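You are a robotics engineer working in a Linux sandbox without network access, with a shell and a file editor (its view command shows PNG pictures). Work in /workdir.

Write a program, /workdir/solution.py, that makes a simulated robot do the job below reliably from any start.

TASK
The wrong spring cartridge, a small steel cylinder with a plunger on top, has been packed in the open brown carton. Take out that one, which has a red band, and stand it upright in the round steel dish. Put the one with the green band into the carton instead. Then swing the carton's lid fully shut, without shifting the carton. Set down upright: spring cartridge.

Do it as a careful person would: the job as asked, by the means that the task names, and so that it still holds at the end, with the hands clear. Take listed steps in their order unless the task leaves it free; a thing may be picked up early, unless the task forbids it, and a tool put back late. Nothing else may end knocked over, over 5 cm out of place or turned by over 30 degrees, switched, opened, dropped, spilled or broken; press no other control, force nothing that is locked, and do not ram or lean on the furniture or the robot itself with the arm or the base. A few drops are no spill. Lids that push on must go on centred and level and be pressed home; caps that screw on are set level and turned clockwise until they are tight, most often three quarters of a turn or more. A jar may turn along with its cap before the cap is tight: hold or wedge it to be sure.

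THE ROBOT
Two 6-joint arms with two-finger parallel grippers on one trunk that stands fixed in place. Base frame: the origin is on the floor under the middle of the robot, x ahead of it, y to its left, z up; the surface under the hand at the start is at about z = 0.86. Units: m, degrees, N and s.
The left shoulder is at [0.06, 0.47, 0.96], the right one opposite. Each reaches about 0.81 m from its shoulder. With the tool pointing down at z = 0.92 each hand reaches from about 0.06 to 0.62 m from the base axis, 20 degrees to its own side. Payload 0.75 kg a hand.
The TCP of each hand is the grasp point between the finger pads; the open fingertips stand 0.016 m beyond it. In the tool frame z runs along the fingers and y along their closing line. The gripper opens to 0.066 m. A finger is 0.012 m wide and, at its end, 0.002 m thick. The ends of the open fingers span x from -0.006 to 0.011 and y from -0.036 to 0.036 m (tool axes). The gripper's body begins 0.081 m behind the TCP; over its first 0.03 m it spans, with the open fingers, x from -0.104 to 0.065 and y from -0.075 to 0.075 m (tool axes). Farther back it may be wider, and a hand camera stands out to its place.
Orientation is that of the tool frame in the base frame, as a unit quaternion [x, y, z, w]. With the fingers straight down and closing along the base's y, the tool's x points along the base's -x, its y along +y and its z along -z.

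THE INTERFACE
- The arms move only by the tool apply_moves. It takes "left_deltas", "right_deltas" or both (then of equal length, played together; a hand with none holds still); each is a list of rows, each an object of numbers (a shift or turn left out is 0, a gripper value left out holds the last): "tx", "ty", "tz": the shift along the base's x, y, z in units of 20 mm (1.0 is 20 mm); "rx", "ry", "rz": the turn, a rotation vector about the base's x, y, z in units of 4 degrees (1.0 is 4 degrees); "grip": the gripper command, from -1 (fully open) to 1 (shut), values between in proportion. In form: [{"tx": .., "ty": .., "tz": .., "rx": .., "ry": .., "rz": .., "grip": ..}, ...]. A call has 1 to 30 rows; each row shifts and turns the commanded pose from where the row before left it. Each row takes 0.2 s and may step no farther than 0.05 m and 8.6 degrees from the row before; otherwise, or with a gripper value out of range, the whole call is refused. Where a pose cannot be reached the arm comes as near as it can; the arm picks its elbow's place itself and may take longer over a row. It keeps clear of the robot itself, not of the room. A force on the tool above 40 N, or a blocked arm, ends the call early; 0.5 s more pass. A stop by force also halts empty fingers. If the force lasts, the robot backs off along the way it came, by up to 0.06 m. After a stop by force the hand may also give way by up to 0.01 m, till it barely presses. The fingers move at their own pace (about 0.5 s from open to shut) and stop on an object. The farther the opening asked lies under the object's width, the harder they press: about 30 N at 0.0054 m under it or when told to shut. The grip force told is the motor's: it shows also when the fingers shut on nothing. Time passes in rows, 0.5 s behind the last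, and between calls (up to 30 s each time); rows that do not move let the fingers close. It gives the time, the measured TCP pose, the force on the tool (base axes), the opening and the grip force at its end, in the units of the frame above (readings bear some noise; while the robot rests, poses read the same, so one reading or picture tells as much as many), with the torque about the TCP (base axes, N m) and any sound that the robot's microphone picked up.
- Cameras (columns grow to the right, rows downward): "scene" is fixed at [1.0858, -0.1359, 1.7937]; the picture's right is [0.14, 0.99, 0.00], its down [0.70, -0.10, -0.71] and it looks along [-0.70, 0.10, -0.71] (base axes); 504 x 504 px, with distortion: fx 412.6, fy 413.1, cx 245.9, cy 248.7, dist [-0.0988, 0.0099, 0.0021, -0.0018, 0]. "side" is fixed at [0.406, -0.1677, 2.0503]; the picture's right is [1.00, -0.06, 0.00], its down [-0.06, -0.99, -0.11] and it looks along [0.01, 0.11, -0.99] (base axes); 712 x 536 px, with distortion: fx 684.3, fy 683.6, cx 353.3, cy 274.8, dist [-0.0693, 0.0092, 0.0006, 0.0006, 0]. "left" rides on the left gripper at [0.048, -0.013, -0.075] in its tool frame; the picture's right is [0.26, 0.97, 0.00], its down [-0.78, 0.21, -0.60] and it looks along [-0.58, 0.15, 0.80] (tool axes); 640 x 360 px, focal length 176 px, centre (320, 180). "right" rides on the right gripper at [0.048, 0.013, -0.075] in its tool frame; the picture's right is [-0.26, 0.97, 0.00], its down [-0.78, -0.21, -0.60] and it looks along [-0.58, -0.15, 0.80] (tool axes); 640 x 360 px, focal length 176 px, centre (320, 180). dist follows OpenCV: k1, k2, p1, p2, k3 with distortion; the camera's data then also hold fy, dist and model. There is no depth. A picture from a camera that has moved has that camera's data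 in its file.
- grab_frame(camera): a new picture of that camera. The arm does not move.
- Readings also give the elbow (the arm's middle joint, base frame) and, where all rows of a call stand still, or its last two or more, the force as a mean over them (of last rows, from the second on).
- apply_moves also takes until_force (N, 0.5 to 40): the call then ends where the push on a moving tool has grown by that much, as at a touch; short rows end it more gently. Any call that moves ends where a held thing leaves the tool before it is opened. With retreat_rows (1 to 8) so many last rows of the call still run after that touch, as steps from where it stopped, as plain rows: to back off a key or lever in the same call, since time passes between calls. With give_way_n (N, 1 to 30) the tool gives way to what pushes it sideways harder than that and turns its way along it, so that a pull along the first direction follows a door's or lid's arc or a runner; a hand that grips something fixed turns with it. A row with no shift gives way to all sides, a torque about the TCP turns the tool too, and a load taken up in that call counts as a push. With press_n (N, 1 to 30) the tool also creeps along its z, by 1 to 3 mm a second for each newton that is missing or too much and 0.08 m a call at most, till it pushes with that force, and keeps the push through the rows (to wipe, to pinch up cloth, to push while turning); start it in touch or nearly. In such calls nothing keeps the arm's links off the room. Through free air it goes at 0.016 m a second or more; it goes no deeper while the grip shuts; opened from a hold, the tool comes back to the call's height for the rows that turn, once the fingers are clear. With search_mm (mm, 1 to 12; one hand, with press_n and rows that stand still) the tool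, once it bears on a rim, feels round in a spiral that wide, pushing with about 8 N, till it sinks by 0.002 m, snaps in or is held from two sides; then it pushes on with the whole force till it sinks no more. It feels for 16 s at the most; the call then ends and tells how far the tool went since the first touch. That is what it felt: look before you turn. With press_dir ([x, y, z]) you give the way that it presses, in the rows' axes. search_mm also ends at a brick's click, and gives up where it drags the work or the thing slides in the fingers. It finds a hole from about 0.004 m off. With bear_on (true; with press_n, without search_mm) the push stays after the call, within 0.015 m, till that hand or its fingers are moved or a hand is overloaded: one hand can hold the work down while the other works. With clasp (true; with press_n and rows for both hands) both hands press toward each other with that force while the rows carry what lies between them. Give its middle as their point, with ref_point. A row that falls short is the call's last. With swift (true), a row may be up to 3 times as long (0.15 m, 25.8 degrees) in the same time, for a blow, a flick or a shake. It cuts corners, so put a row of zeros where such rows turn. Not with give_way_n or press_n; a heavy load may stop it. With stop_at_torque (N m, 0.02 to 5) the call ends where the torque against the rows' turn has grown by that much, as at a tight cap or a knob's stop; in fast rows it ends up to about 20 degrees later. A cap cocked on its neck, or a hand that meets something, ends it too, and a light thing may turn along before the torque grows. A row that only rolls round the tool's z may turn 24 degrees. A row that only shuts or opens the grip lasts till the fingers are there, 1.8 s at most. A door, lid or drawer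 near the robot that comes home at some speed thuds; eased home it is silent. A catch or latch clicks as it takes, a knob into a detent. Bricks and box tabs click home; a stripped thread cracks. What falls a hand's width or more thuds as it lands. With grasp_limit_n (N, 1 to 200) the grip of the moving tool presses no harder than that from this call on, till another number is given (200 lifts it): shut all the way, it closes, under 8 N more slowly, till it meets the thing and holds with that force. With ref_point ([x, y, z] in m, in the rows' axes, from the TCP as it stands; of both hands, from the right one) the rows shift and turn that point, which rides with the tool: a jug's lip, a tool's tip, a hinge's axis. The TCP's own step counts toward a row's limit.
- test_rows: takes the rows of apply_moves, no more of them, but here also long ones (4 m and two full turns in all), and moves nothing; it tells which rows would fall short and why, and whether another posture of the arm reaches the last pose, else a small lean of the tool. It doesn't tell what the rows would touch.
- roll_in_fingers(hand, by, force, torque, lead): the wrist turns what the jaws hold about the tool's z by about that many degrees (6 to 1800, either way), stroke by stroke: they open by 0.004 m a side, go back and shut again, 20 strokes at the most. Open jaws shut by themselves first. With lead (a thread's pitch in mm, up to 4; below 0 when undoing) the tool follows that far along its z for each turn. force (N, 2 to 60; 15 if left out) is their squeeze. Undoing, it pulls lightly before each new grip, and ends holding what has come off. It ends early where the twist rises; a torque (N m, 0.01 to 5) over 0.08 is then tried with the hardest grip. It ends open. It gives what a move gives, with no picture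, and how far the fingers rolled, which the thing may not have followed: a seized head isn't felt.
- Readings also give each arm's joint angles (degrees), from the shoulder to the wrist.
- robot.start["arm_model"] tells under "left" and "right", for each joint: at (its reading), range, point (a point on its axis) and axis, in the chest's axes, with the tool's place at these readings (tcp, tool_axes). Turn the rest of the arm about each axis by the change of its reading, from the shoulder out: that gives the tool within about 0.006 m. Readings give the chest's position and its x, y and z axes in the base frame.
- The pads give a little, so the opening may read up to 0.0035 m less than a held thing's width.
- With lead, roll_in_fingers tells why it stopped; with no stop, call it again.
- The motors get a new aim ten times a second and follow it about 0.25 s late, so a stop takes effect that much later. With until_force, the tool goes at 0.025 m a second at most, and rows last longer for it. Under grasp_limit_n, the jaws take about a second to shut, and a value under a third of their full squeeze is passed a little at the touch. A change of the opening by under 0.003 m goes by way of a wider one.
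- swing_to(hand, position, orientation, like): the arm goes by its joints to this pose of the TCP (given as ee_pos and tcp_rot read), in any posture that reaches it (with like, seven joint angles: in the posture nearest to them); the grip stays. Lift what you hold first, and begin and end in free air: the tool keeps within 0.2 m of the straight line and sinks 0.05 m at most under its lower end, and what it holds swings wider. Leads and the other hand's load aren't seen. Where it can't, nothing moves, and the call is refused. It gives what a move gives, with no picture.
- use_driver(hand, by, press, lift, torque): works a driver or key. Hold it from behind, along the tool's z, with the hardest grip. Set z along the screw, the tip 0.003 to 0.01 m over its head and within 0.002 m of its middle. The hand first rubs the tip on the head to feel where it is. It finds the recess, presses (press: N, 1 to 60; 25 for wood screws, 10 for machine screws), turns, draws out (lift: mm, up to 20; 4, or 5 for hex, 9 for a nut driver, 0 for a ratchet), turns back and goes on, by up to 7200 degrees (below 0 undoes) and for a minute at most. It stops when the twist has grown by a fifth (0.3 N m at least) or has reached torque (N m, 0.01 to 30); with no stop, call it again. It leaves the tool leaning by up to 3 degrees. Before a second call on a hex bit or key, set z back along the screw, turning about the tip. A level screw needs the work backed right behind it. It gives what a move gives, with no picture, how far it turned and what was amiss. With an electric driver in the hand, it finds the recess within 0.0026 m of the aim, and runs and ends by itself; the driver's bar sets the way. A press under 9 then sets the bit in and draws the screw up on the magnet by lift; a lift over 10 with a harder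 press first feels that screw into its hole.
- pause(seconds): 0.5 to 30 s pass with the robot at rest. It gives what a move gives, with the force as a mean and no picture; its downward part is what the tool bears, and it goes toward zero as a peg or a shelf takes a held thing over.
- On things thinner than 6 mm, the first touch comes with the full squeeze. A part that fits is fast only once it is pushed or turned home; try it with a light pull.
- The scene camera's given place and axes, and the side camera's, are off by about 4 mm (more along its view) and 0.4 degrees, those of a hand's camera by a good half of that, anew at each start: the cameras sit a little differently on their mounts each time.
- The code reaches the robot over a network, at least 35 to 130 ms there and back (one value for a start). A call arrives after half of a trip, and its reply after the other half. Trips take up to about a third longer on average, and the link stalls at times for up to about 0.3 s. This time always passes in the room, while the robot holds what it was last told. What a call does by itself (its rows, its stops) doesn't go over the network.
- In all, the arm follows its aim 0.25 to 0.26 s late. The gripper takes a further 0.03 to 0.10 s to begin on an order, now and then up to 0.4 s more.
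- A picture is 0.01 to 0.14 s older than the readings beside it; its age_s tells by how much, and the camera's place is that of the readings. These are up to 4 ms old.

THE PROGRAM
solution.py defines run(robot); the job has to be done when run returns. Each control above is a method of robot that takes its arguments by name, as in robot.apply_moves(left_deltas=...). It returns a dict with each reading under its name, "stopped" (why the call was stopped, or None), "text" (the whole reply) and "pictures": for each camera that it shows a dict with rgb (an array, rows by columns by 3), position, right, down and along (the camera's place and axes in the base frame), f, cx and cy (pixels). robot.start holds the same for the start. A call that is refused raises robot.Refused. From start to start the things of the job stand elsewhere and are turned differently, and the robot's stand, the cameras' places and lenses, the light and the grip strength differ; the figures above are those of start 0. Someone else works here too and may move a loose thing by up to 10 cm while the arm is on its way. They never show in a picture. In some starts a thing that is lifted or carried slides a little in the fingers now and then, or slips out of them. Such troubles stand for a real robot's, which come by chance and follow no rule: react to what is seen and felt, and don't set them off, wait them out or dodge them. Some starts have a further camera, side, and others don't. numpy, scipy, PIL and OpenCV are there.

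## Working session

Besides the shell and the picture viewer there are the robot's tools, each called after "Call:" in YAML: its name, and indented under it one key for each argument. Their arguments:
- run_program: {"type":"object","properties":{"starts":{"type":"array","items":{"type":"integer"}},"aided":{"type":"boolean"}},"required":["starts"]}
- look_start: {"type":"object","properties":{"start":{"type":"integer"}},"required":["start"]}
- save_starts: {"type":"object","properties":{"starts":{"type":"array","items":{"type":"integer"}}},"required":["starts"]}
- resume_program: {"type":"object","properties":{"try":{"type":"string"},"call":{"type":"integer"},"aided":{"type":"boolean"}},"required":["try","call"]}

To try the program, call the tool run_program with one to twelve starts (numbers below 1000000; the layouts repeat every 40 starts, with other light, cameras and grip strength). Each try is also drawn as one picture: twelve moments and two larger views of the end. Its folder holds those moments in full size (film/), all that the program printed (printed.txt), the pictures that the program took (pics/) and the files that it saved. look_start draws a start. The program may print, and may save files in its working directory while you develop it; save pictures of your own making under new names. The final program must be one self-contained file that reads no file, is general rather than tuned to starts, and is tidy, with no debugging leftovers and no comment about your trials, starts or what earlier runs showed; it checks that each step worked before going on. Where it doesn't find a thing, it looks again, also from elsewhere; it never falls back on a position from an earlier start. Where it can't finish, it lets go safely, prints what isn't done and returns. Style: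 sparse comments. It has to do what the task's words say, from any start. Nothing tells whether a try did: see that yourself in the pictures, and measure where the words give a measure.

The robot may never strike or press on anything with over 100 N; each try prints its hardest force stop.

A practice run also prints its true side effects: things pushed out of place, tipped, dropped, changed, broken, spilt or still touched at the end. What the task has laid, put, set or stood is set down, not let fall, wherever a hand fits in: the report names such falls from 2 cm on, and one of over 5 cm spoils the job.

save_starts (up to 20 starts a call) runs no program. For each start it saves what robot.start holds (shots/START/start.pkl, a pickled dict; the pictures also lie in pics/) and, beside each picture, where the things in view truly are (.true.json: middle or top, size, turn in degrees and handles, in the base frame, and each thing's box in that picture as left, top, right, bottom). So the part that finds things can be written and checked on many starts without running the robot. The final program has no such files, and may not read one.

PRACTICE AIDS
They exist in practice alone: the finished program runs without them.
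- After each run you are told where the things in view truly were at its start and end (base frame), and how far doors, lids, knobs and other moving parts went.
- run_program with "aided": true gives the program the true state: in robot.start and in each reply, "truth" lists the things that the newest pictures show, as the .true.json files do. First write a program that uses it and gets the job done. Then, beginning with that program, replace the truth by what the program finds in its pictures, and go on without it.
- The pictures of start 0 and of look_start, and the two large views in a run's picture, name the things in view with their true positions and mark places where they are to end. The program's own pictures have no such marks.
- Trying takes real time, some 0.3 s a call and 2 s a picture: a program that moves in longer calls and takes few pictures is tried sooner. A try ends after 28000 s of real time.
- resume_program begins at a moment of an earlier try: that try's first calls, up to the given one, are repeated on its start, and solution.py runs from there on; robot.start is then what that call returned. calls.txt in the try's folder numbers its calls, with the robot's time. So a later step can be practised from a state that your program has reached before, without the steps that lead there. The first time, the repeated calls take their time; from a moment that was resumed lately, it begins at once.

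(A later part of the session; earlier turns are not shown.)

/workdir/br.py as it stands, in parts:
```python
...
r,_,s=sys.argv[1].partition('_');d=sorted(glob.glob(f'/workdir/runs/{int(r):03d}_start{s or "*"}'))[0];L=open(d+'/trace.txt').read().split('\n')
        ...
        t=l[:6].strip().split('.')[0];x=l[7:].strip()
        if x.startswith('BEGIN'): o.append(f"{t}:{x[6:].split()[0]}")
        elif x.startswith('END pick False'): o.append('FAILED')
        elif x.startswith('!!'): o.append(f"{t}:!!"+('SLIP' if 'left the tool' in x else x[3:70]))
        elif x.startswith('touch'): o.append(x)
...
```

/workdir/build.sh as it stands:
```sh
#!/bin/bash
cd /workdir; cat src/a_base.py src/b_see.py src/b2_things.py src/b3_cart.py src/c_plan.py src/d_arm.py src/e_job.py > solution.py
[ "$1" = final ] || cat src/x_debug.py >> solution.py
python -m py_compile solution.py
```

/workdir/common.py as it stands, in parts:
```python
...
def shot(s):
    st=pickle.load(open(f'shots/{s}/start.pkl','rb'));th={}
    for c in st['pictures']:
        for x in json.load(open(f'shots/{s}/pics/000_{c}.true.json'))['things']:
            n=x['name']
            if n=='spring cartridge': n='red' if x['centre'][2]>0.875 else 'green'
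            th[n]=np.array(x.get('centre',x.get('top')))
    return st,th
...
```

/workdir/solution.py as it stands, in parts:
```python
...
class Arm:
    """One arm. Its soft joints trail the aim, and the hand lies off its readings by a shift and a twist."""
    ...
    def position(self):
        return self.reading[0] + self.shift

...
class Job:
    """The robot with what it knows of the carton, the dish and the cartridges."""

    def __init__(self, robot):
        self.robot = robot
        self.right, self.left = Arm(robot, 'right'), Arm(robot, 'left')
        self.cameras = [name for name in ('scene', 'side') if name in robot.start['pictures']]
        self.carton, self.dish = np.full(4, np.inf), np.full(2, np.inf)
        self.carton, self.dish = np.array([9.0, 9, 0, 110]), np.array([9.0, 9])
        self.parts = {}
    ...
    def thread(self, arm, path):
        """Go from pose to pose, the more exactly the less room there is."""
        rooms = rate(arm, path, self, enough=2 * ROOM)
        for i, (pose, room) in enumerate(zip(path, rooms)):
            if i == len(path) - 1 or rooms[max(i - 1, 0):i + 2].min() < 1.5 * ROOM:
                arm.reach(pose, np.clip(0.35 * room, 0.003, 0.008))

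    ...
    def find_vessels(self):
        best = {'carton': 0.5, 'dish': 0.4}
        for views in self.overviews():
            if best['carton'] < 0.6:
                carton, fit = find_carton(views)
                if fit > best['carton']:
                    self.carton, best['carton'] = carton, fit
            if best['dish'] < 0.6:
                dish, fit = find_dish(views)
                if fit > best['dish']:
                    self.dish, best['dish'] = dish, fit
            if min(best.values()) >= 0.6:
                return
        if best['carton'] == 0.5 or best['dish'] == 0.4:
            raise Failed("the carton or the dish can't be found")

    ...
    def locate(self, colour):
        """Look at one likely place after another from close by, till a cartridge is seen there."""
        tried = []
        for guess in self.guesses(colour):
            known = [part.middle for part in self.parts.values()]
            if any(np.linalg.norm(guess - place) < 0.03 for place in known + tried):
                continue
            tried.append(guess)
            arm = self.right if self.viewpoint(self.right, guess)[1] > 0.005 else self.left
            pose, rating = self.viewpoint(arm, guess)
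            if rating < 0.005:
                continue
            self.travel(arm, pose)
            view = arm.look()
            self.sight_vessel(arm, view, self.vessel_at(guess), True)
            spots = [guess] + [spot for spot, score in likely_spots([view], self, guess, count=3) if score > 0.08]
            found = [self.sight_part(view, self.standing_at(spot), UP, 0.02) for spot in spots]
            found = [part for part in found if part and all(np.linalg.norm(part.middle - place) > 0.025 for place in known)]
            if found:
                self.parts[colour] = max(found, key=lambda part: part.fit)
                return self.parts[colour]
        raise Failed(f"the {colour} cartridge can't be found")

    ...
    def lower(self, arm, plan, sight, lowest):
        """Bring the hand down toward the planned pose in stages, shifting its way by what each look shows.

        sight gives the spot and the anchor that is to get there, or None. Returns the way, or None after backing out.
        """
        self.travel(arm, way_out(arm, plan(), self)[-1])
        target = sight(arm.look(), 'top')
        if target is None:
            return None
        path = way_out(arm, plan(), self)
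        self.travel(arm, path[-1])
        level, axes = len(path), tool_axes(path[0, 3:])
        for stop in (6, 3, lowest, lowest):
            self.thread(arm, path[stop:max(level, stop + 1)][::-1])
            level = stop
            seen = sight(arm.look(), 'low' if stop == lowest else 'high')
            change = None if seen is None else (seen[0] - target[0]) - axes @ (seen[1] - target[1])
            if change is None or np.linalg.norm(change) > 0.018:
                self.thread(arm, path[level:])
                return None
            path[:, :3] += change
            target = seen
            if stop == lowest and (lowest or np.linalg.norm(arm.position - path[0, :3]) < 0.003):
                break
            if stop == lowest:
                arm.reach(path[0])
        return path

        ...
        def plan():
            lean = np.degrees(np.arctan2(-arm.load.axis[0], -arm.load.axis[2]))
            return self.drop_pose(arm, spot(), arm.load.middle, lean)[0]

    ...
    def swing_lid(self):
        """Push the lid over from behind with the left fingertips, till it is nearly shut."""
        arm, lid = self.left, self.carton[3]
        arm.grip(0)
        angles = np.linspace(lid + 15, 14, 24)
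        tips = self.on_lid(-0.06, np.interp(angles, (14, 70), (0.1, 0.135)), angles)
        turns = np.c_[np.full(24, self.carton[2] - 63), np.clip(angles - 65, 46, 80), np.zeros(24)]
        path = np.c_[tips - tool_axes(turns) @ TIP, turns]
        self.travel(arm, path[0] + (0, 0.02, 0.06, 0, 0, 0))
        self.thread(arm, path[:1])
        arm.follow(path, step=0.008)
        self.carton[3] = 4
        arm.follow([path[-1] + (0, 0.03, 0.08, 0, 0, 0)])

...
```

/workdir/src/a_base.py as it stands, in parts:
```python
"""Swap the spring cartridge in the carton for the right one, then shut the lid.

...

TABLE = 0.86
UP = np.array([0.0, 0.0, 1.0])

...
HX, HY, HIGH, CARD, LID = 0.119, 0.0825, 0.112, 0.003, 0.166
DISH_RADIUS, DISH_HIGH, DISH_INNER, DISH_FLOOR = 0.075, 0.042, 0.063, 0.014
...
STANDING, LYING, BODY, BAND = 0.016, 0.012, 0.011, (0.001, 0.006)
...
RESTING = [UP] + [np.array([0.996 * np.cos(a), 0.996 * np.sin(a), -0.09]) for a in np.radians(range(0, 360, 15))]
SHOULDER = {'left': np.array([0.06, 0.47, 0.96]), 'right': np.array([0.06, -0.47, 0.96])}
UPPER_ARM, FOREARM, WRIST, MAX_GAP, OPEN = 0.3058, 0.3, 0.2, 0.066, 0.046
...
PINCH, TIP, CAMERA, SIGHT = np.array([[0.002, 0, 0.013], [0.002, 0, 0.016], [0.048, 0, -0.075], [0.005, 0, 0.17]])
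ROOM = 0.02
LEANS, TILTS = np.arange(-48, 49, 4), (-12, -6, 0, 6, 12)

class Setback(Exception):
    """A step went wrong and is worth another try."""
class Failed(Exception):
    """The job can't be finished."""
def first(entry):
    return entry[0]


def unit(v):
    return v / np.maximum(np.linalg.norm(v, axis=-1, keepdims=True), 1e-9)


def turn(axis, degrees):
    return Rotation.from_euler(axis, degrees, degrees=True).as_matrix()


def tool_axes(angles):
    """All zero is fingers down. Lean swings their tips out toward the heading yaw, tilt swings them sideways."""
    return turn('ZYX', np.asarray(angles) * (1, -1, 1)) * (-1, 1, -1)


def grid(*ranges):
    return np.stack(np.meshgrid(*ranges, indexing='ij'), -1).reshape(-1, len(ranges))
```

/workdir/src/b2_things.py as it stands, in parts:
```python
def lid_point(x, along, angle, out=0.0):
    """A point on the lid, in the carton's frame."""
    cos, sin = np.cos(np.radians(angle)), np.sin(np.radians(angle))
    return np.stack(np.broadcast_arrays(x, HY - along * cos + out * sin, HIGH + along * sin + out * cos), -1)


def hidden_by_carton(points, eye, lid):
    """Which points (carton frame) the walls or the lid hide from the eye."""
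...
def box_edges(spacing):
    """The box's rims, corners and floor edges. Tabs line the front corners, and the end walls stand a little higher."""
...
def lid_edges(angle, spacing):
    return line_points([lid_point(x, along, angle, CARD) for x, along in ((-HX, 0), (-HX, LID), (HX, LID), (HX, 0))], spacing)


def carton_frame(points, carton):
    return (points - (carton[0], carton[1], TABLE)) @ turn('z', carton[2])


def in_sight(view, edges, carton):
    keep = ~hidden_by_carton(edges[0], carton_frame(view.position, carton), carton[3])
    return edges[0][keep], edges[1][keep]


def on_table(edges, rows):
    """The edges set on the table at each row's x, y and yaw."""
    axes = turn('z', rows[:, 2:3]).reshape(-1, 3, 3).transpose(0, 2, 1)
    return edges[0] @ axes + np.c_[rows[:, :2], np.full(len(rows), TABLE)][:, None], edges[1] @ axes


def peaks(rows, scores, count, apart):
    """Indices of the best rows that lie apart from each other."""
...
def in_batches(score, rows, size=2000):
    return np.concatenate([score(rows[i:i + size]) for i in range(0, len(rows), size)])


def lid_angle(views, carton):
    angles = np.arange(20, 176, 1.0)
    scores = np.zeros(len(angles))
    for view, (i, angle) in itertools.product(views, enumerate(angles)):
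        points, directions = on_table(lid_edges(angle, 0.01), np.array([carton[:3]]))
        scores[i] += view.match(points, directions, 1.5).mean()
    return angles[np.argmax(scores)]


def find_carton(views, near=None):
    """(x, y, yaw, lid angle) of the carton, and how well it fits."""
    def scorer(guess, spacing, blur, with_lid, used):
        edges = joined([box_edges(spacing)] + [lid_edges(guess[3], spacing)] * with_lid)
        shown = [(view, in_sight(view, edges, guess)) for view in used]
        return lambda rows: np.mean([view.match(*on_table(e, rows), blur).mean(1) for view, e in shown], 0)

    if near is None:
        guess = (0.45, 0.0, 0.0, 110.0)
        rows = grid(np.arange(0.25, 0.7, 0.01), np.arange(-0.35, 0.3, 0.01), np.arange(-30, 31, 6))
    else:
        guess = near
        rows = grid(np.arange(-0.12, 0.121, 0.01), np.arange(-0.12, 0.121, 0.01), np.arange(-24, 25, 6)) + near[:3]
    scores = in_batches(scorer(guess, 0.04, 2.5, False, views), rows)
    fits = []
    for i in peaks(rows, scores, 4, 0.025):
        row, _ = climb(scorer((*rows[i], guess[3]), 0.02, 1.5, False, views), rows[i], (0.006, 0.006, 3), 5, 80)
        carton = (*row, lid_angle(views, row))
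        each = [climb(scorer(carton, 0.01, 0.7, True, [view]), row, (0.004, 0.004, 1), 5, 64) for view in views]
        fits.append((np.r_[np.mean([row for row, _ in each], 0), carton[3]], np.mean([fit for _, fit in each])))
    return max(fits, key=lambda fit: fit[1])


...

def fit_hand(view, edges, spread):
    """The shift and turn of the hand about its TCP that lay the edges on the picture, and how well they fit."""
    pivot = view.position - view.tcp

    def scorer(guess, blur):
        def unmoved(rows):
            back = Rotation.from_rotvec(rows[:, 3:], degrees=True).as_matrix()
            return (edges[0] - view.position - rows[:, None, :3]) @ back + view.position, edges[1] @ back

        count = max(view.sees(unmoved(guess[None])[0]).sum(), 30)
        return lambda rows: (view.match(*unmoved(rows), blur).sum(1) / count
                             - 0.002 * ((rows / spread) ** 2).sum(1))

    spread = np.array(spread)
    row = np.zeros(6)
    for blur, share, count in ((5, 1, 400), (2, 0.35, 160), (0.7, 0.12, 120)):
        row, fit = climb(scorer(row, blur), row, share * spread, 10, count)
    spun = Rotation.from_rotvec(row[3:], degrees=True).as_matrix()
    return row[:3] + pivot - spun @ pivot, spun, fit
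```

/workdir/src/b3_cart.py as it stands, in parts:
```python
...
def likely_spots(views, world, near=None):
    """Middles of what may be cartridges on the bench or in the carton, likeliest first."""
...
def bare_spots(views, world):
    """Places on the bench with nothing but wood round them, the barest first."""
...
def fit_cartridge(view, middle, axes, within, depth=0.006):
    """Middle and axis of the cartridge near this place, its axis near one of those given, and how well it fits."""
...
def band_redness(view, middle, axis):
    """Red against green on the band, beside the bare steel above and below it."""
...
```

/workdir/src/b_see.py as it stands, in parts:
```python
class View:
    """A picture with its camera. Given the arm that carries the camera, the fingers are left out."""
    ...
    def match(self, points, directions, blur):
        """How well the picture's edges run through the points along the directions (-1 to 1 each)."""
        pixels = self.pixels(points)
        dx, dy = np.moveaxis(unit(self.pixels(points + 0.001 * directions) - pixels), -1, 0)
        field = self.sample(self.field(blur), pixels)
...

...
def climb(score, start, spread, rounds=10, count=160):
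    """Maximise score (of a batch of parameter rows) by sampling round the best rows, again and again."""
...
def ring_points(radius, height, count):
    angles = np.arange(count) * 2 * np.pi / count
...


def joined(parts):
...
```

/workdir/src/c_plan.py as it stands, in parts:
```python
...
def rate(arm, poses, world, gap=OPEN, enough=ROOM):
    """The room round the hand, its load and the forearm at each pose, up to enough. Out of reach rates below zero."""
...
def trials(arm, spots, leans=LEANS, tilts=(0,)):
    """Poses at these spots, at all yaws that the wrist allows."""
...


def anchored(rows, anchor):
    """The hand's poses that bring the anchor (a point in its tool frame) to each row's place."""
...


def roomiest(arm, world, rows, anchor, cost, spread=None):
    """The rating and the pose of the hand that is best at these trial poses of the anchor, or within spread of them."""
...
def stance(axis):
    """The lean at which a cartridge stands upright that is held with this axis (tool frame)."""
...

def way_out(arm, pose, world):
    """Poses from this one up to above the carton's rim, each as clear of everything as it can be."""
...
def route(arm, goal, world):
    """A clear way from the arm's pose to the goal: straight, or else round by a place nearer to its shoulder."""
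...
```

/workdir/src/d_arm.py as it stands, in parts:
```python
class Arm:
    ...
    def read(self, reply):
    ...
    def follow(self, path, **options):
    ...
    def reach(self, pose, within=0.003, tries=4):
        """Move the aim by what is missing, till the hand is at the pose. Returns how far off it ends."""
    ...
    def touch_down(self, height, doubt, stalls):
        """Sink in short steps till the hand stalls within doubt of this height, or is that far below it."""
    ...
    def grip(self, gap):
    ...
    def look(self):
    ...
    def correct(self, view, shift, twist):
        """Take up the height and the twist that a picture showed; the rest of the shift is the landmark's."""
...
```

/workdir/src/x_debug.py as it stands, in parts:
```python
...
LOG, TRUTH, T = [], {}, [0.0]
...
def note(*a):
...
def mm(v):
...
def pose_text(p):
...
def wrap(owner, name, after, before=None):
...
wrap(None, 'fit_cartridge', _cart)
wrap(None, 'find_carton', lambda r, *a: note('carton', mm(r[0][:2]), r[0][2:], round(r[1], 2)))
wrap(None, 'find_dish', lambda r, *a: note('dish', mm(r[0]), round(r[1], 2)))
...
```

```bash
cd /workdir && cat > src/e_job.py <<'E'
class Job:
    """The robot with what it knows of the carton, the dish and the cartridges."""

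    def __init__(self, robot):
        self.robot = robot
        self.right, self.left = Arm(robot, 'right'), Arm(robot, 'left')
        self.cameras = [name for name in ('scene', 'side') if name in robot.start['pictures']]
        self.carton, self.dish = np.array([FAR, FAR, 0, 110]), np.array([FAR, FAR])
        self.views, self.bare, self.parts = [], [], {}
        # The arm at work, the cartridge being dealt with, and those lifted but not yet set down.
        self.arm, self.colour, self.lifted = self.right, None, set()

    def bystanders(self):
        return [part.middle for colour, part in self.parts.items() if colour != self.colour]

    def vessel_at(self, point, margin=0.0):
        if np.linalg.norm(point[:2] - self.dish) < DISH_RADIUS:
            return 'dish'
        return 'carton' if (np.abs(carton_frame(point, self.carton)[:2]) - (HX, HY) < margin).all() else None

    def resting_at(self, point, height=STANDING):
        point = np.r_[point[:2], TABLE]
        return point + (height + {'carton': CARD, 'dish': DISH_FLOOR, None: 0}[self.vessel_at(point)]) * UP

    # Moving

    def thread(self, arm, path):
        """Go from pose to pose, the more exactly the less room there is."""
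        rooms = rate(arm, path, self, enough=2 * ROOM) if len(path) else []
        done = 0
        for i, room in enumerate(rooms):
            if i == len(path) - 1 or rooms[max(i - 1, 0):i + 2].min() < 1.5 * ROOM:
                if i > done:
                    arm.follow(path[done:i + 1])
                arm.reach(path[i], np.clip(0.35 * room, 0.003, 0.008))
                done = i + 1

    def travel(self, arm, goal):
        """Rise clear of everything and go to the goal, the other arm being at home."""
        if arm is not self.arm:
            self.rest()
            self.arm = arm
        self.thread(arm, way_out(arm, arm.pose, self)[1:])
        arm.follow(route(arm, goal, self))
        if goal is not arm.home:
            arm.reach(goal, 0.006, 3)

    def rest(self):
        if not np.allclose(self.arm.pose, self.arm.home):
            self.travel(self.arm, self.arm.home)
        return True

    def viewpoint(self, arm, spot, farther=0.0):
        """Rating and pose for a look at the spot that is slanted enough to show a band."""
        anchor = SIGHT + farther * UP

        def cost(rows):
            rays = tool_axes(rows[:, 3:]) @ (anchor - CAMERA)
            slant = np.degrees(np.arccos(-unit(rays)[:, 2]))
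            foot, eyes = carton_frame(spot - 0.04 * UP, self.carton), carton_frame(spot - rays, self.carton)
            return (0.012 * hidden_by_carton(foot, eyes, self.carton[3]) + 2e-4 * np.abs(slant - 26)
                    + np.abs(rows[:, 4:]) @ (3e-5, 1e-4))

        return roomiest(arm, self, trials(arm, [spot], LEANS, TILTS), anchor, cost)

    # Looking

    def fixed_views(self):
        return [View(self.robot.grab_frame(camera=name)['pictures'][name]) for name in self.cameras]

    def overviews(self):
        """Sets of pictures of the bench: the last survey's, then new ones with the hand elsewhere each time."""
        yield self.views
        arm = self.right if self.arm.load is None else self.arm
        for x, y in ((0.3, -0.5), (0.42, -0.3), (0.3, -0.1), (0.5, -0.1)):
            rating, pose = self.viewpoint(arm, np.array([x, y, TABLE]), 0.17)
            if rating > 0:
                self.travel(arm, pose)
                yield self.fixed_views()
                yield [arm.look()]

    def survey(self):
        """Find the carton, the dish and the bare places afresh, as anything may have been moved."""
        if self.arm.load is None:
            self.rest()
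        self.views = self.fixed_views()
        carton_fit = dish_fit = 0.4
        for views in self.overviews():
            if carton_fit < 0.6:
                carton_fit, self.carton = max((carton_fit, self.carton), find_carton(views), key=first)
            if dish_fit < 0.6:
                dish_fit, self.dish = max((dish_fit, self.dish), find_dish(views), key=first)
            if min(carton_fit, dish_fit) >= 0.6:
                break
        if min(carton_fit, dish_fit) == 0.4:
            raise Failed("the carton or the dish can't be found")
        if self.arm.load is None:
            self.bare = bare_spots(self.views, self)

    def sight_vessel(self, arm, view, point, wide):
        """Correct the hand's pose and the place of the vessel at this point by its edges. False if they aren't there."""
        vessel = self.vessel_at(point, 0.06)
        if vessel == 'carton':
            edges = in_sight(view, joined([box_edges(0.006), lid_edges(self.carton[3], 0.006)]), self.carton)
            edges, place, spin = [e[0] for e in on_table(edges, self.carton[None])], self.carton, 1
        elif vessel == 'dish':
            points, directions = dish_edges(90)
            edges, place, spin = (points + np.r_[self.dish, TABLE], directions), self.dish, 0.01
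        else:
            return False
        spread = (0.012, 0.012, 0.004, 3, 3, 3 * spin) if wide else (0.003, 0.003, 0.002, 1, 1, spin)
        shift, twist, fit = fit_hand(view, edges, spread)
        if fit < 0.5 or np.linalg.norm(shift) > 0.03 or Rotation.from_matrix(twist @ arm.twist).magnitude() > 0.17:
            return False
        arm.correct(view, shift, twist)
        place[:2] -= shift[:2]
        return True

    def sight_part(self, view, middle, axes, within):
        """The cartridge that rests near this place, or None. Its colour is None where the band doesn't show."""
        middle, axis, fit = fit_cartridge(view, middle, axes, within)
        if fit < 0.36:
            return None
        redness = band_redness(view, middle, axis)
        upright = axis[2] > 0.7
        # From afar the floor tells its distance best, from close by its size does.
        ray = middle - view.position
        doubt = (0.25 * np.linalg.norm(ray) * ray[2]) ** 2
        too_low = self.resting_at(middle, STANDING if upright else LYING)[2] - middle[2]
        return SimpleNamespace(middle=middle + ray * too_low / ray[2] * doubt / (doubt + 0.003 ** 2), fit=fit,
                               upright=upright, axis=UP if upright else unit(unit(axis * (1, 1, 0)) - 0.09 * UP),
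                               colour='red' if redness > 0.1 else 'green' if redness < -0.1 else None)

    def guesses(self):
        if self.colour in self.parts:
            yield self.parts[self.colour].middle
        elif self.colour == 'red':
            yield self.resting_at(self.carton)
        for views in self.overviews():
            yield from likely_spots(views, self)
            yield from (self.resting_at(place) for place in (self.dish, self.carton))

    def inspect(self, guess):
        """The cartridges that a close look shows round this place, best fit first."""
        for arm in (self.right, self.left):
            rating, pose = self.viewpoint(arm, guess)
            if rating > 0.002:
                break
        else:
            return []
        self.travel(arm, pose)
        view = arm.look()
        self.sight_vessel(arm, view, guess, True)
        spots = [guess] + likely_spots([view], self, guess)
        if np.linalg.norm(guess[:2] - self.dish) < 0.1:
            spots += list(ring_points(0.035, 0, 7)[0][:, :2] + self.dish)
        found = []
        for spot in spots:
            part = self.sight_part(view, self.resting_at(spot), RESTING, 0.02)
            if part is not None and part.colour == self.colour and part.fit > 0.48:
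                return [part]
            found += [part] * (part is not None)
        return sorted(found, key=lambda part: -part.fit)

    def locate(self, colour):
        """Inspect one likely place after another till the cartridge is seen."""
        self.colour, tried = colour, []
        for guess in self.guesses():
            if any(np.linalg.norm(guess - place) < 0.03 for place in tried):
                continue
            tried.append(guess)
            for part in self.inspect(guess):
                if part.colour not in (colour, None):
                    self.parts[part.colour] = part
                elif all(np.linalg.norm(part.middle - other) > 0.022 for other in self.bystanders()) or part.colour:
                    self.parts[colour] = part
                    return part
        raise Failed(f"the {colour} cartridge can't be found")

    # Picking and placing. An aim is 'dish' or 'carton', or on the way there 'stand' or 'lay' on the bench.

    def targets(self, aim):
        """Where the cartridge's middle may go, and a cost of trial poses there."""
        if aim in ('stand', 'lay'):
            spots = np.array(self.bare) + (STANDING if aim == 'stand' else LYING) * UP
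            return spots, lambda rows: 0.03 * np.abs(np.linalg.norm(rows[:, :3] - SHOULDER['right'], axis=1) - 0.42)
        centre = self.resting_at(self.carton if aim == 'carton' else self.dish)
        spots = centre + grid((-0.02, 0, 0.02), (-0.02, 0, 0.02), [0])

        def cost(rows):
            off = np.linalg.norm(rows[:, :3] - centre, axis=1)
            return 0.2 * off + np.maximum(off - 0.025, 0)
        return spots, cost

    def drop_pose(self, arm, aim):
        spots, place_cost = self.targets(aim)
        held = stance(arm.load.axis)
        lean = held - 95 * np.sign(held) if aim == 'lay' else held

        def cost(rows):
            total = place_cost(rows) + SLANT_COST * np.abs(rows[:, 4] - lean)
            if aim == 'lay':
                regrasp = np.c_[rows[:, :4], np.full(len(rows), -46 * np.sign(held)), rows[:, 5]]
                total += 0.5 * (ROOM - rate(arm, anchored(regrasp, arm.load.middle), self))
            return total

        rows = trials(arm, spots, np.clip(lean + np.array([-8, 0, 8]), -50, 50))
        play = 0.005 * (aim in ('dish', 'carton'))
        return roomiest(arm, self, rows, arm.load.middle, cost, (play, play, 0, 5, 2, 0))

    def shortfall(self, arm, aim):
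        """How much room will be lacking at the aim, as a function of the stance in which the cartridge is held."""
        if aim == 'lay':
            return lambda stances: 0
        spots, cost = self.targets(aim)
        rows = trials(arm, spots)
        lack = ROOM - (rate(arm, anchored(rows, PINCH), self) - cost(rows)).reshape(-1, len(LEANS)).max(0)
        return lambda stances: (lack + SLANT_COST * np.abs(stances[:, None] - LEANS)).min(1)

    def grasp_pose(self, arm, part, shortfall):
        def cost(rows):
            axes = tool_axes(rows[:, 3:])
            held = part.axis @ axes
            skew = np.degrees(np.arcsin(np.abs(held[:, 1])))
            off = np.abs(np.einsum('ij,ijk->ik', rows[:, :3] - part.middle, axes))
            return (shortfall(stance(held)) + 3e-4 * skew + 2e-3 * np.maximum(skew - (14 if part.upright else 25), 0)
                    + off @ (3, 0.6, 3) + 2 * np.maximum(off[:, 1] - 0.007, 0) + np.abs(rows[:, 4:]) @ (4e-5, 6e-5))

        rows = trials(arm, [part.middle], LEANS, TILTS if part.upright else 2 * np.array(TILTS))
        return roomiest(arm, self, rows, PINCH - 0.004 * UP * (not part.upright), cost, (0.002, 0.002, 0, 5, 2, 3))

    def aims(self, vessel, upright):
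        return [vessel] + ['stand', 'lay'][:(2 - upright) * bool(self.bare)]

    def choose(self, part, vessel):
        """The arm and its shortfall for the directest aim that leaves room enough, or None."""
        options = []
        for aim, arm in itertools.product(self.aims(vessel, part.upright), (self.right, self.left)):
            shortfall = self.shortfall(arm, aim)
            options.append((self.grasp_pose(arm, part, shortfall)[0], arm, shortfall))
            if options[-1][0] > 0.006:
                break
        rating, *choice = max(options, key=first)
        return choice if rating > -0.004 else None

    def lower(self, arm, plan, sight, lowest):
        """Bring the hand down toward the planned pose in stages, shifting its way by what each look shows.

        sight gives a landmark and the point of the tool frame that is to keep to it. Returns the pose as shifted.
        """
        self.travel(arm, way_out(arm, plan(), self)[-1])
        target = sight(arm.look(), 'top')
        path = way_out(arm, plan(), self)
        self.travel(arm, path[-1])
        level, axes = len(path), tool_axes(path[0, 3:])
        for stop in (6, 3, lowest, lowest):
            self.thread(arm, path[stop:max(level, stop + 1)][::-1])
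            level = stop
            seen = sight(arm.look(), 'low' if stop == lowest else 'high')
            change = (seen[0] - target[0]) - axes @ (seen[1] - target[1])
            if np.linalg.norm(change) > 0.018:
                raise Setback('things are not where they were seen')
            path[:, :3] += change
            target = seen
            if stop == lowest and (lowest or np.linalg.norm(arm.position - path[0, :3]) < 0.003):
                break
            if stop == lowest:
                arm.reach(path[0])
        return path[0]

    def pick(self, part, arm, shortfall):
        def sight(view, stage):
            self.sight_vessel(arm, view, part.middle, stage == 'top')
            seen = self.sight_part(view, part.middle, [part.axis], 0.02 if stage == 'top' else 0.012)
            if seen is None and stage != 'top':
                raise Setback('the cartridge is out of sight')
            if seen is not None and seen.colour not in (self.colour, None):
                self.parts[seen.colour] = seen
                raise Setback('this is the other cartridge')
            if seen is not None:
                part.middle, part.axis = seen.middle, seen.axis
            return part.middle, PINCH

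        arm.grip(OPEN)
        self.lower(arm, lambda: self.grasp_pose(arm, part, shortfall)[1], sight, 0)
        arm.grip(0)
        if not 0.015 < arm.gap < 0.031:
            arm.grip(OPEN)
            raise Setback('the fingers missed the cartridge')
        arm.load = SimpleNamespace(middle=(part.middle - arm.position) @ arm.axes * (1, 0, 1),
                                   axis=unit(part.axis @ arm.axes * (1, 0, 1)))
        self.lifted.add(self.colour)

    def sight_load(self, arm, view):
        """Update how the cartridge sits in the fingers."""
        load = arm.load
        middle, axis, fit = fit_cartridge(view, arm.position + arm.axes @ load.middle, [arm.axes @ load.axis], 0.008, 0.003)
        if fit > 0.3:
            load.middle, load.axis = (middle - arm.position) @ arm.axes, unit(axis @ arm.axes * (1, 0, 1))

    def put(self, aims):
        """Set the held cartridge down at the first of the aims that leaves room enough."""
        arm, options = self.arm, []
        for aim in aims:
            options.append((self.drop_pose(arm, aim)[0], aim))
            if options[-1][0] > 0.003:
                break
        rating, aim = max(options, key=first)
        if rating < -0.006:
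            raise Failed('there is no place to set the cartridge down')

        def sight(view, stage):
            landmark = self.targets(aim)[0].mean(0)
            if aim in ('dish', 'carton') and not self.sight_vessel(arm, view, landmark, stage == 'top') and stage != 'low':
                raise Setback(f'the {aim} is not where it was')
            self.sight_load(arm, view)
            return self.targets(aim)[0].mean(0), arm.load.middle

        try:
            pose = self.lower(arm, lambda: self.drop_pose(arm, aim)[1], sight, 1)
            arm.reach(pose + (0, 0, 0.01, 0, 0, 0), 0.006, 1)
            arm.touch_down(pose[2], 0.006, 2)
        finally:
            self.parts[self.colour].middle = self.resting_at(arm.position)
        arm.load = None
        arm.grip(OPEN)
        self.lifted.discard(self.colour)

    def deliver(self, colour, vessel):
        """Bring the cartridge nearer to standing in the vessel. True once it is seen there, and was set down."""
        self.survey()
        if self.arm.load is None:
            if 'green' not in self.parts:
                self.locate('green')
            part = self.locate(colour)
            there = part.upright and self.vessel_at(part.middle) == vessel
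            choice = None if there and colour not in self.lifted else self.choose(part, vessel)
            if choice is None and not there:
                raise Failed(f"no hand can get at the {colour} cartridge")
            if choice is None:
                return True
            self.pick(part, *choice)
        self.put(self.aims(vessel, abs(stance(self.arm.load.axis)) < 45))
        return False

    def let_go(self):
        if self.arm.load is not None:
            self.put(self.aims(None, False)[1:])
        return True

    # The lid

    def on_lid(self, x, along, angle):
        return lid_point(x, along, angle, CARD) @ turn('z', self.carton[2]).T + (*self.carton[:2], TABLE)

    def swing_lid(self):
        """Push the lid over from behind with the left fingertips, till it is nearly shut."""
        arm = self.left
        arm.grip(0)
        angles = np.linspace(self.carton[3] + 15, 14, 24)
        tips = self.on_lid(-0.06, np.interp(angles, (14, 70), (0.1, 0.135)), angles)
        turns = np.c_[np.full(24, self.carton[2] - 63), np.clip(angles - 65, 46, 80), np.zeros(24)]
        path = anchored(np.c_[tips, turns], TIP)
        self.travel(arm, path[0] + (0, 0.02, 0.06, 0, 0, 0))
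        self.thread(arm, path[:1])
        arm.follow(path, step=0.008)
        self.carton[3] = 4
        arm.follow([path[-1] + (0, 0.03, 0.08, 0, 0, 0)])

    def press_lid(self):
        """Press the lid's front edge home with the right fingertips."""
        arm = self.right
        arm.grip(0)
        rows = trials(arm, [self.on_lid(-0.02, LID - 0.015, 0) + 0.04 * UP])
        pose = roomiest(arm, self, rows, TIP, lambda rows: 2e-4 * np.abs(rows[:, 4]))[1]
        self.travel(arm, pose)
        arm.touch_down(pose[2] - 0.038, 0.005, 3)
        arm.reach(pose, 0.01)
        self.carton[3] = 0

    def sight_lid(self):
        """Take the lid's angle from a look at the carton's front."""
        arm, front = self.right, self.on_lid(-0.03, LID, 0)
        rows = trials(arm, [front])
        pose = roomiest(arm, self, rows, SIGHT - 0.04 * UP, lambda rows: np.abs(rows[:, 3:5] - (75, 40)) @ (1e-4, 4e-4))[1]
        self.travel(arm, pose)
        view = arm.look()
        if not self.sight_vessel(arm, view, front, True):
            self.carton[3] = 110
            raise Setback('the carton looks otherwise than it should')
        self.carton[3] = lid_angle([view], self.carton, np.arange(0, 176))

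    def shut_lid(self):
        """Bring the lid nearer to shut. True once it is seen to be."""
        if self.carton[3] > 15:
            self.survey()
            self.swing_lid()
            self.sight_lid()
        if self.carton[3] <= 15:
            self.press_lid()
            self.sight_lid()
        return self.carton[3] < 2


def persist(step, tries):
    """Repeat a step till it reports that it is done. False if it can't be."""
    for _ in range(tries):
        try:
            if step():
                return True
        except Setback as setback:
            print(f'Trying again: {setback}.')
        except Failed as failure:
            print(f'Giving up: {failure}.')
            break
    return False


def run(robot):
    job = Job(robot)
    steps = [('stand the red cartridge in the dish', lambda: job.deliver('red', 'dish'), 14),
             ('stand the green cartridge in the carton', lambda: job.deliver('green', 'carton'), 14),
             ('check that the red one still stands in the dish', lambda: job.deliver('red', 'dish'), 8),
             ('shut the lid', job.shut_lid, 4)]
    while steps and persist(*steps[0][1:]):
        steps.pop(0)
    persist(job.let_go, 3)
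    persist(job.rest, 3)
    print('Not done: ' + '; '.join(step[0] for step in steps) + '.' if steps else 'Done.')
E
python - <<'E'
def sub(f,a,b,n=1):
    s=open(f).read();assert a in s,(f,a);open(f,'w').write(s.replace(a,b) if n==0 else s.replace(a,b,n))
sub('src/a_base.py','ROOM = 0.02\n','''# Poses are rated by the room round the hand, up to ROOM, less costs, as for each degree that a cartridge is set askew.
ROOM, SLANT_COST = 0.02, 6e-4
''')
sub('src/a_base.py','TABLE = 0.86\n','TABLE, FAR = 0.86, 9.0\n')
f='src/b2_things.py'
sub(f,'''def lid_angle(views, carton):
    angles = np.arange(20, 176, 1.0)
''','''def lid_angle(views, carton, angles):
''')
s=open(f).read()
a,b=s.index('def find_carton'),s.index('def fit_hand')
s=s[:a]+'''def find_carton(views):
    """How well an open carton fits at best, and its (x, y, yaw, lid angle)."""
    def scorer(guess, spacing, blur, with_lid, used):
        edges = joined([box_edges(spacing)] + [lid_edges(guess[3], spacing)] * with_lid)
        shown = [(view, in_sight(view, edges, guess)) for view in used]
        return lambda rows: np.mean([view.match(*on_table(e, rows), blur).mean(1) for view, e in shown], 0)

    rows = grid(np.arange(0.25, 0.7, 0.01), np.arange(-0.35, 0.3, 0.01), np.arange(-30, 31, 6))
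    scores = in_batches(scorer((*rows.mean(0), 110), 0.04, 2.5, False, views), rows)
    fits = []
    for i in peaks(rows, scores, 4, 0.025):
        row, _ = climb(scorer((*rows[i], 110), 0.02, 1.5, False, views), rows[i], (0.006, 0.006, 3), 5, 80)
        lid = lid_angle(views, row, np.arange(20, 176, 2))
        each = [climb(scorer((*row, lid), 0.01, 0.7, True, [view]), row, (0.004, 0.004, 1), 5, 64) for view in views]
        fits.append((np.mean([fit for _, fit in each]), np.r_[np.mean([row for row, _ in each], 0), lid]))
    return max(fits, key=first)


def dish_edges(count):
    return joined([ring_points(DISH_RADIUS, DISH_HIGH, count), ring_points(DISH_INNER, DISH_FLOOR, count * 2 // 3)])


def find_dish(views):
    """How well the dish fits at best, and its (x, y)."""
    edges = dish_edges(36)

    def scorer(blur, used):
        def score(rows):
            points = edges[0] + np.c_[rows, np.full(len(rows), TABLE)][:, None]
            return np.mean([view.match(points, edges[1], blur).mean(1) for view in used], 0)
        return score

    rows = grid(np.arange(0.15, 0.7, 0.006), np.arange(-0.7, 0.3, 0.006))
    fits = []
    for i in peaks(rows, in_batches(scorer(2, views), rows), 4, 0.02):
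        each = [climb(scorer(0.7, [view]), rows[i], (0.005, 0.005), 5, 64) for view in views]
        weights = np.maximum([fit for _, fit in each], 0.01) ** 2
        fits.append((np.mean([fit for _, fit in each]), np.average([row for row, _ in each], 0, weights)))
    return max(fits, key=first)


'''+s[b:]
open(f,'w').write(s)
E
cat > t_glob.py <<'E'
from common import *
for s in range(int(sys.argv[1]),40,int(sys.argv[2])):
    st,th=shot(s);o=[s];t=time.time()
    V=[View(st['pictures'][c]) for c in('scene','side')]
    for vs in(V[:1],V):
        f,c=find_carton(vs);g,d=find_dish(vs)
        S=likely_spots(vs,SimpleNamespace(carton=c,dish=d))
        name=lambda p:'G' if np.linalg.norm(p[:2]-th['green'][:2])<0.025 else 'R' if np.linalg.norm(p[:2]-th['red'][:2])<0.025 else '?'
        o+=['| c%2.0f y%4.1f l%3.0f %.2f d%2.0f %.2f %-3s'%(np.linalg.norm(c[:2]-th['parts carton'][:2])*1000,c[2],c[3],f,np.linalg.norm(d-th['dish'][:2])*1000,g,''.join(map(name,S)))]
    print(*o,round(time.time()-t,1))
E
export OMP_NUM_THREADS=1; (python t_glob.py 0 2 > o1 & python t_glob.py 1 2 > o2; wait); sort -n o1 o2
```

```text
0 | c10 y-0.5 l110 0.79 d13 0.91 RGR | c10 y-0.1 l108 0.71 d11 0.86 RG? 3.9
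1 | c 9 y 0.4 l110 0.78 d10 0.85 RG? | c 9 y-0.1 l108 0.64 d10 0.83 RG? 3.8
2 | c13 y 0.4 l110 0.75 d 9 0.88 RGR | c10 y 0.2 l108 0.75 d 8 0.85 RG? 3.4
3 | c10 y-0.6 l110 0.82 d10 0.73 RG  | c 5 y-0.4 l108 0.75 d 6 0.72 RG  3.6
4 | c 8 y-0.5 l108 0.77 d 5 0.86 RG? | c 1 y-0.4 l110 0.77 d 1 0.77 RG? 3.3
5 | c11 y 0.6 l108 0.77 d11 0.84 RG  | c 7 y 0.4 l108 0.74 d 8 0.81 RG? 3.4
6 | c 2 y-0.1 l112 0.78 d 3 0.87 RGR | c 3 y-0.2 l108 0.76 d 3 0.85 RG? 3.3
7 | c 2 y-0.5 l110 0.75 d 4 0.87 RG? | c 2 y-0.2 l110 0.75 d 3 0.83 RGR 3.4
8 | c 8 y 0.1 l110 0.80 d 5 0.86 RG? | c 3 y-0.0 l108 0.76 d 3 0.75 RG? 3.3
9 | c11 y-0.2 l108 0.80 d13 0.69 RG? | c 5 y 0.1 l108 0.75 d 4 0.72 RG? 3.4
10 | c 7 y-0.4 l110 0.78 d10 0.75 RGR | c 4 y-0.3 l110 0.74 d 6 0.74 RGR 3.4
11 | c 5 y-0.1 l110 0.77 d 5 0.72 RG? | c 5 y-0.0 l108 0.75 d 3 0.79 RG? 3.2
12 | c15 y-0.4 l114 0.79 d15 0.86 ?G? | c 7 y-0.4 l108 0.74 d 9 0.80 RG? 3.5
13 | c11 y 0.1 l108 0.79 d11 0.41 RG? | c 4 y-0.1 l108 0.75 d 1 0.55 RG? 3.6
14 | c 5 y 1.5 l110 0.77 d 8 0.88 RG  | c 2 y 0.6 l110 0.76 d 3 0.84 RG? 3.6
15 | c 9 y 0.5 l110 0.78 d 6 0.86 RGR | c 6 y 0.3 l108 0.75 d 4 0.81 RG? 4.0
16 | c 6 y 0.6 l108 0.77 d 9 0.74 RG? | c 5 y 0.4 l108 0.66 d 6 0.73 RG? 3.7
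17 | c 9 y-0.2 l110 0.80 d 7 0.87 RGR | c 6 y 0.1 l110 0.79 d 6 0.81 RG? 3.9
18 | c 1 y-0.4 l108 0.76 d 3 0.80 RG? | c 2 y-0.4 l108 0.73 d 3 0.80 RG? 3.6
19 | c 9 y-0.2 l110 0.79 d 8 0.88 RGR | c 8 y-0.3 l108 0.70 d 6 0.86 RG? 3.3
20 | c 3 y 0.0 l110 0.78 d 8 0.71 R?? | c 2 y-0.1 l110 0.77 d 1 0.75 R?? 3.4
21 | c 4 y 0.9 l110 0.85 d 6 0.74 RG  | c 3 y 0.4 l110 0.81 d 4 0.77 RG? 2.8
22 | c 5 y 0.1 l110 0.81 d 3 0.83 R?  | c 4 y-0.1 l110 0.76 d 2 0.77 RG? 3.7
23 | c 2 y-0.1 l108 0.76 d 3 0.72 RG  | c 2 y 0.1 l108 0.76 d 3 0.78 RG? 3.2
24 | c 7 y-0.3 l110 0.78 d 4 0.81 RG? | c 5 y-0.3 l108 0.70 d 4 0.82 RG  3.5
25 | c 4 y-0.7 l110 0.77 d 7 0.74 RGR | c 5 y-0.4 l108 0.67 d 2 0.76 RG? 3.4
26 | c11 y 0.1 l110 0.86 d 9 0.86 RG  | c 5 y 0.0 l110 0.79 d 6 0.79 RG? 3.5
27 | c 9 y-0.5 l110 0.76 d11 0.72 RGR | c 5 y-0.1 l108 0.71 d 5 0.76 RG? 3.6
28 | c 5 y 0.8 l112 0.77 d 3 0.76 RG  | c 3 y 0.3 l108 0.73 d 5 0.73 RG  3.4
29 | c12 y-0.0 l110 0.71 d13 0.74 RG? | c 3 y-0.1 l110 0.72 d 4 0.78 RG? 3.4
30 | c 9 y 0.2 l108 0.77 d 9 0.45 RG? | c 6 y-0.1 l108 0.72 d 4 0.64 RG? 3.3
31 | c11 y-0.0 l112 0.80 d 9 0.85 G?? | c 4 y-0.3 l108 0.77 d 6 0.77 RGR 3.4
32 | c 6 y 0.2 l108 0.76 d 6 0.86 RGR | c 5 y-0.1 l108 0.71 d 4 0.84 RG? 3.4
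33 | c 9 y-0.4 l110 0.81 d11 0.84 RGG | c 4 y-0.1 l108 0.76 d 5 0.80 RG? 3.3
34 | c15 y 0.1 l110 0.78 d16 0.83 RG  | c 5 y-0.1 l108 0.75 d 7 0.81 RG? 3.4
35 | c 5 y-0.3 l110 0.76 d 7 0.61 RG? | c 3 y 0.0 l108 0.69 d 5 0.66 RG? 3.5
36 | c13 y 0.0 l110 0.76 d17 0.80 RG? | c 6 y-0.3 l106 0.66 d 9 0.76 RG? 3.5
37 | c12 y-0.1 l108 0.73 d13 0.87 RGR | c 8 y-0.3 l108 0.67 d 8 0.83 RG? 3.5
38 | c 9 y-0.0 l110 0.78 d11 0.90 RG? | c 3 y-0.1 l110 0.74 d 5 0.85 RGR 3.5
39 | c 4 y 0.1 l110 0.81 d 4 0.77 RG? | c 5 y-0.3 l110 0.72 d 6 0.79 RG? 3.0
```

```bash
cd /workdir && python - <<'E'
f='src/x_debug.py'
s=open(f).read()
a,b=s.index("wrap(None, 'find_carton'"),s.index("def run(robot):")
s=s[:a]+'''wrap(None, 'find_carton', lambda r, *a: note('carton', mm(r[1][:2]), r[1][2:], round(r[0], 2)))
wrap(None, 'find_dish', lambda r, *a: note('dish', mm(r[1]), round(r[0], 2)))
wrap(None, 'likely_spots', lambda r, *a: note('   spots', [mm(p[:2]).tolist() for p in r]))
wrap(None, 'way_out', lambda r, arm, p, w: len(r) > 2 and note('   way', pose_text(r[0]), pose_text(r[-1]), mm(rate(arm, r, w))))
wrap(None, 'route', lambda r, arm, g, w: note('   route', arm.hand, pose_text(g), len(r), mm(rate(arm, r, w, arm.gap).min())))
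wrap(None, 'lid_angle', lambda r, v, c, a: a[0] == 0 and note('lidseen', r, TRUTH.get('lid')))
wrap(Arm, 'reach', lambda r, arm, p, w=0.003, *a: r > max(w, 0.005) and note('   reach off', mm(r), mm(arm.position - p[:3]), pose_text(p)))
wrap(Arm, 'grip', lambda r, arm, g: note('grip', g, arm.gap, mm(arm.position)))
wrap(Arm, 'touch_down', lambda r, arm, h, *a: note('touch', mm(arm.position[2] - h), 'load', arm.load and (mm(arm.load.middle).tolist(), int(stance(arm.load.axis)))))
wrap(Job, 'grasp_pose', lambda r, j, arm, *a: note('   grasp', arm.hand, mm(r[0]), pose_text(r[1])))
wrap(Job, 'drop_pose', lambda r, j, arm, aim: note('   drop', aim, mm(r[0]), pose_text(r[1])))
wrap(Job, 'locate', lambda r, *a: note('found', r.colour, mm(r.middle), (r.axis * 10).round(), round(r.fit, 2)))
for _n in ('pick', 'put', 'survey', 'swing_lid', 'press_lid'):
    wrap(Job, _n, lambda r, *a: None, lambda *a, n=_n: note('BEGIN', n))
_print = print


def print(*a, **k):
    if 'file' not in k:
        note('SAY', *a)
    _print(*a, **k)


DROPS = 0
_lower, _dropped = Job.lower, [0]


def lower(self, arm, plan, sight, lowest):
    if lowest and _dropped[0] < DROPS and abs(stance(arm.load.axis)) < 30 and self.vessel_at(arm.position) == ('carton' if self.colour == 'red' else None):
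        _dropped[0] += 1
        rng = np.random.default_rng(int(1e6 * abs(self.dish[0])))
        up = way_out(arm, arm.pose, self)
        self.thread(arm, up[1:])
        path = route(arm, way_out(arm, plan(), self)[-1], self)
        k = rng.integers(1, len(path))
        arm.follow(path[:k], rest=0)
        note('DROP', k, len(path))
        arm.follow(path[k:k + 3], gap=0.04)
        arm.grip(0)
    return _lower(self, arm, plan, sight, lowest)


Job.lower = lower


'''+s[b:]
open(f,'w').write(s)
f='br.py'
s=open(f).read()
s=s.replace("""        elif x.startswith('END pick False'): o.append('FAILED')
""","""        elif x.startswith('SAY'): o.append(f"{t}:<{x[4:].replace('Trying again: ','')[:50]}>")
        elif x.startswith('DROP'): o.append('DROP')
        elif x.startswith('lidseen'): o.append(x)
        elif x.startswith('drop ') and not any(y==x.split()[1] for y in o[-1:]): o.append(x.split()[1])
""").replace("""o.append(f"{t}:{x[6:].split()[0]}")""","""x[6:12]!='survey' and o.append(f"{t}:{x[6:].split()[0]}")""")
open(f,'w').write(s)
E
./build.sh && wc -l solution.py
```

```text
1275 solution.py
```

Call:
run_program:
  starts: [6,0]
  aided: true

```text
start 6: the program ran to its end; ended at 248 s after 162 calls; force stops 0; side effects: none; picture: runs/012_start6/film.png
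truly, at the start (base frame, m): spring cartridge middle [0.45, -0.049, 0.876], turned -90.0 degrees; dish top [0.421, -0.332, 0.874], turned -159.0 degrees; spring cartridge middle [0.282, -0.134, 0.873], turned 150.0 degrees; parts carton middle [0.45, -0.05, 0.916], turned 0.0 degrees; carton lid middle [0.45, 0.061, 1.054], turned to 110.1 degrees (shut 0.0, open 175.0); steel parts dish middle [0.421, -0.332, 0.881], turned -159.0 degrees; tare key middle [0.52, 0.446, 0.888], slid to -0.0 (shut 0.0, open 0.002); sample key middle [0.52, 0.42, 0.888], slid to -0.0 (shut 0.0, open 0.002); gauge zero key middle [0.579, 0.285, 0.985], slid to -0.0 (shut 0.0, open 0.002); gauge spindle middle [0.589, 0.285, 0.998], slid to -0.0 (shut 0.0, open 0.03); tester power switch middle [0.528, 0.62, 0.895], turned to -35.0 degrees (shut -35.0, open 35.0); lifting lever middle [0.579, 0.221, 1.044], turned to 0.0 degrees (shut 0.0, open 30.0); counting scale middle [0.61, 0.47, 0.886], turned -90.0 degrees; carton tuck flap middle [0.45, 0.077, 1.128], turned to -4.0 degrees (shut -4.0, open 35.0); cartridge plunger middle [0.282, -0.134, 0.892], slid to -0.0 (shut 0.0, open 0.009); bagged timing belt middle [0.62, -0.43, 0.865], turned 16.0 degrees
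truly, at the end (base frame, m): spring cartridge middle [0.423, -0.328, 0.887], turned -95.0 degrees; dish top [0.421, -0.332, 0.874], turned -159.0 degrees; spring cartridge middle [0.443, -0.066, 0.876], turned 63.0 degrees; parts carton middle [0.45, -0.05, 0.916], turned 0.0 degrees; carton lid middle [0.45, -0.051, 0.972], turned to -0.0 degrees (shut 0.0, open 175.0); cartridge plunger middle [0.423, -0.328, 0.906], slid to -0.0 (shut 0.0, open 0.009); steel parts dish middle [0.421, -0.332, 0.881], turned -159.0 degrees; tare key middle [0.52, 0.446, 0.888], slid to -0.0 (shut 0.0, open 0.002); sample key middle [0.52, 0.42, 0.888], slid to -0.0 (shut 0.0, open 0.002); gauge zero key middle [0.579, 0.285, 0.985], slid to -0.0 (shut 0.0, open 0.002); gauge spindle middle [0.589, 0.285, 0.998], slid to -0.0 (shut 0.0, open 0.03); tester power switch middle [0.528, 0.62, 0.895], turned to -35.0 degrees (shut -35.0, open 35.0); lifting lever middle [0.579, 0.221, 1.044], turned to 0.0 degrees (shut 0.0, open 30.0); counting scale middle [0.61, 0.47, 0.886], turned -90.0 degrees; carton tuck flap middle [0.45, -0.126, 0.962], turned to -0.6 degrees (shut -4.0, open 35.0); bagged timing belt middle [0.62, -0.43, 0.865], turned 16.0 degrees
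truly, parts that move: carton lid turns from 0 (shut) to 175 (open) degrees: 110.1 at the start, -0 to 110.2 on the way, -0 at the end; tare key slides from 0 (shut) to 2 (open) mm: -0 at the start, -0 to -0 on the way, -0 at the end; sample key slides from 0 (shut) to 2 (open) mm: -0 at the start, -0 to -0 on the way, -0 at the end; gauge zero key slides from 0 (shut) to 2 (open) mm: -0 at the start, -0 to -0 on the way, -0 at the end; gauge spindle slides from 0 (shut) to 30 (open) mm: -0 at the start, -0 to -0 on the way, -0 at the end; tester power switch turns from -35 (shut) to 35 (open) degrees: -35 at the start, -35 to -35 on the way, -35 at the end; lifting lever turns from 0 (shut) to 30 (open) degrees: 0 at the start, 0 to 0 on the way, 0 at the end; carton tuck flap turns from -4 (shut) to 35 (open) degrees: -4 at the start, -4 to 0.4 on the way, -0.6 at the end
Done.

start 0: the program ran to its end; ended at 281 s after 172 calls; force stops 0; side effects: none; picture: runs/012_start0/film.png
truly, at the start (base frame, m): spring cartridge middle [0.5, -0.099, 0.876], turned -90.0 degrees; dish top [0.494, -0.302, 0.874], turned -1.0 degrees; spring cartridge middle [0.364, -0.324, 0.873], turned -138.0 degrees; parts carton middle [0.5, -0.1, 0.916], turned 0.0 degrees; carton lid middle [0.5, 0.011, 1.054], turned to 110.1 degrees (shut 0.0, open 175.0); cartridge plunger middle [0.364, -0.324, 0.892], slid to -0.0 (shut 0.0, open 0.009); steel parts dish middle [0.494, -0.302, 0.881], turned -1.0 degrees; tare key middle [0.57, 0.396, 0.888], slid to -0.0 (shut 0.0, open 0.002); sample key middle [0.57, 0.37, 0.888], slid to -0.0 (shut 0.0, open 0.002); tester power switch middle [0.578, 0.57, 0.895], turned to -35.0 degrees (shut -35.0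, open 35.0); gauge zero key middle [0.629, 0.235, 0.985], slid to -0.0 (shut 0.0, open 0.002); gauge spindle middle [0.639, 0.235, 0.998], slid to -0.0 (shut 0.0, open 0.03)
truly, at the end (base frame, m): spring cartridge middle [0.484, -0.302, 0.887], turned -88.0 degrees; dish top [0.494, -0.302, 0.874], turned -1.0 degrees; spring cartridge middle [0.497, -0.106, 0.876], turned 133.0 degrees; parts carton middle [0.5, -0.1, 0.916], turned 0.0 degrees; carton lid middle [0.5, -0.101, 0.972], turned to -0.0 degrees (shut 0.0, open 175.0); cartridge plunger middle [0.484, -0.302, 0.906], slid to -0.0 (shut 0.0, open 0.009); steel parts dish middle [0.494, -0.302, 0.881], turned -1.0 degrees; tare key middle [0.57, 0.396, 0.888], slid to -0.0 (shut 0.0, open 0.002); sample key middle [0.57, 0.37, 0.888], slid to -0.0 (shut 0.0, open 0.002); tester power switch middle [0.578, 0.57, 0.895], turned to -35.0 degrees (shut -35.0, open 35.0); carton tuck flap middle [0.5, -0.176, 0.962], turned to -0.6 degrees (shut -4.0, open 35.0); gauge zero key middle [0.629, 0.235, 0.985], slid to -0.0 (shut 0.0, open 0.002); gauge spindle middle [0.639, 0.235, 0.998], slid to -0.0 (shut 0.0, open 0.03)
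truly, parts that move: carton lid turns from 0 (shut) to 175 (open) degrees: 110.1 at the start, -0 to 110.2 on the way, -0 at the end; cartridge plunger slides from 0 (shut) to 9 (open) mm: -0 at the start, -0 to -0 on the way, -0 at the end; tare key slides from 0 (shut) to 2 (open) mm: -0 at the start, -0 to -0 on the way, -0 at the end; sample key slides from 0 (shut) to 2 (open) mm: -0 at the start, -0 to -0 on the way, -0 at the end; tester power switch turns from -35 (shut) to 35 (open) degrees: -35 at the start, -35 to -35 on the way, -35 at the end; gauge zero key slides from 0 (shut) to 2 (open) mm: -0 at the start, -0 to -0 on the way, -0 at the end; gauge spindle slides from 0 (shut) to 30 (open) mm: -0 at the start, -0 to -0 on the way, -0 at the end; carton tuck flap turns from -4 (shut) to 35 (open) degrees: -4 at the start, -4 to 0.7 on the way, -0.6 at the end
Trying again: the cartridge is out of sight.
Done.
```

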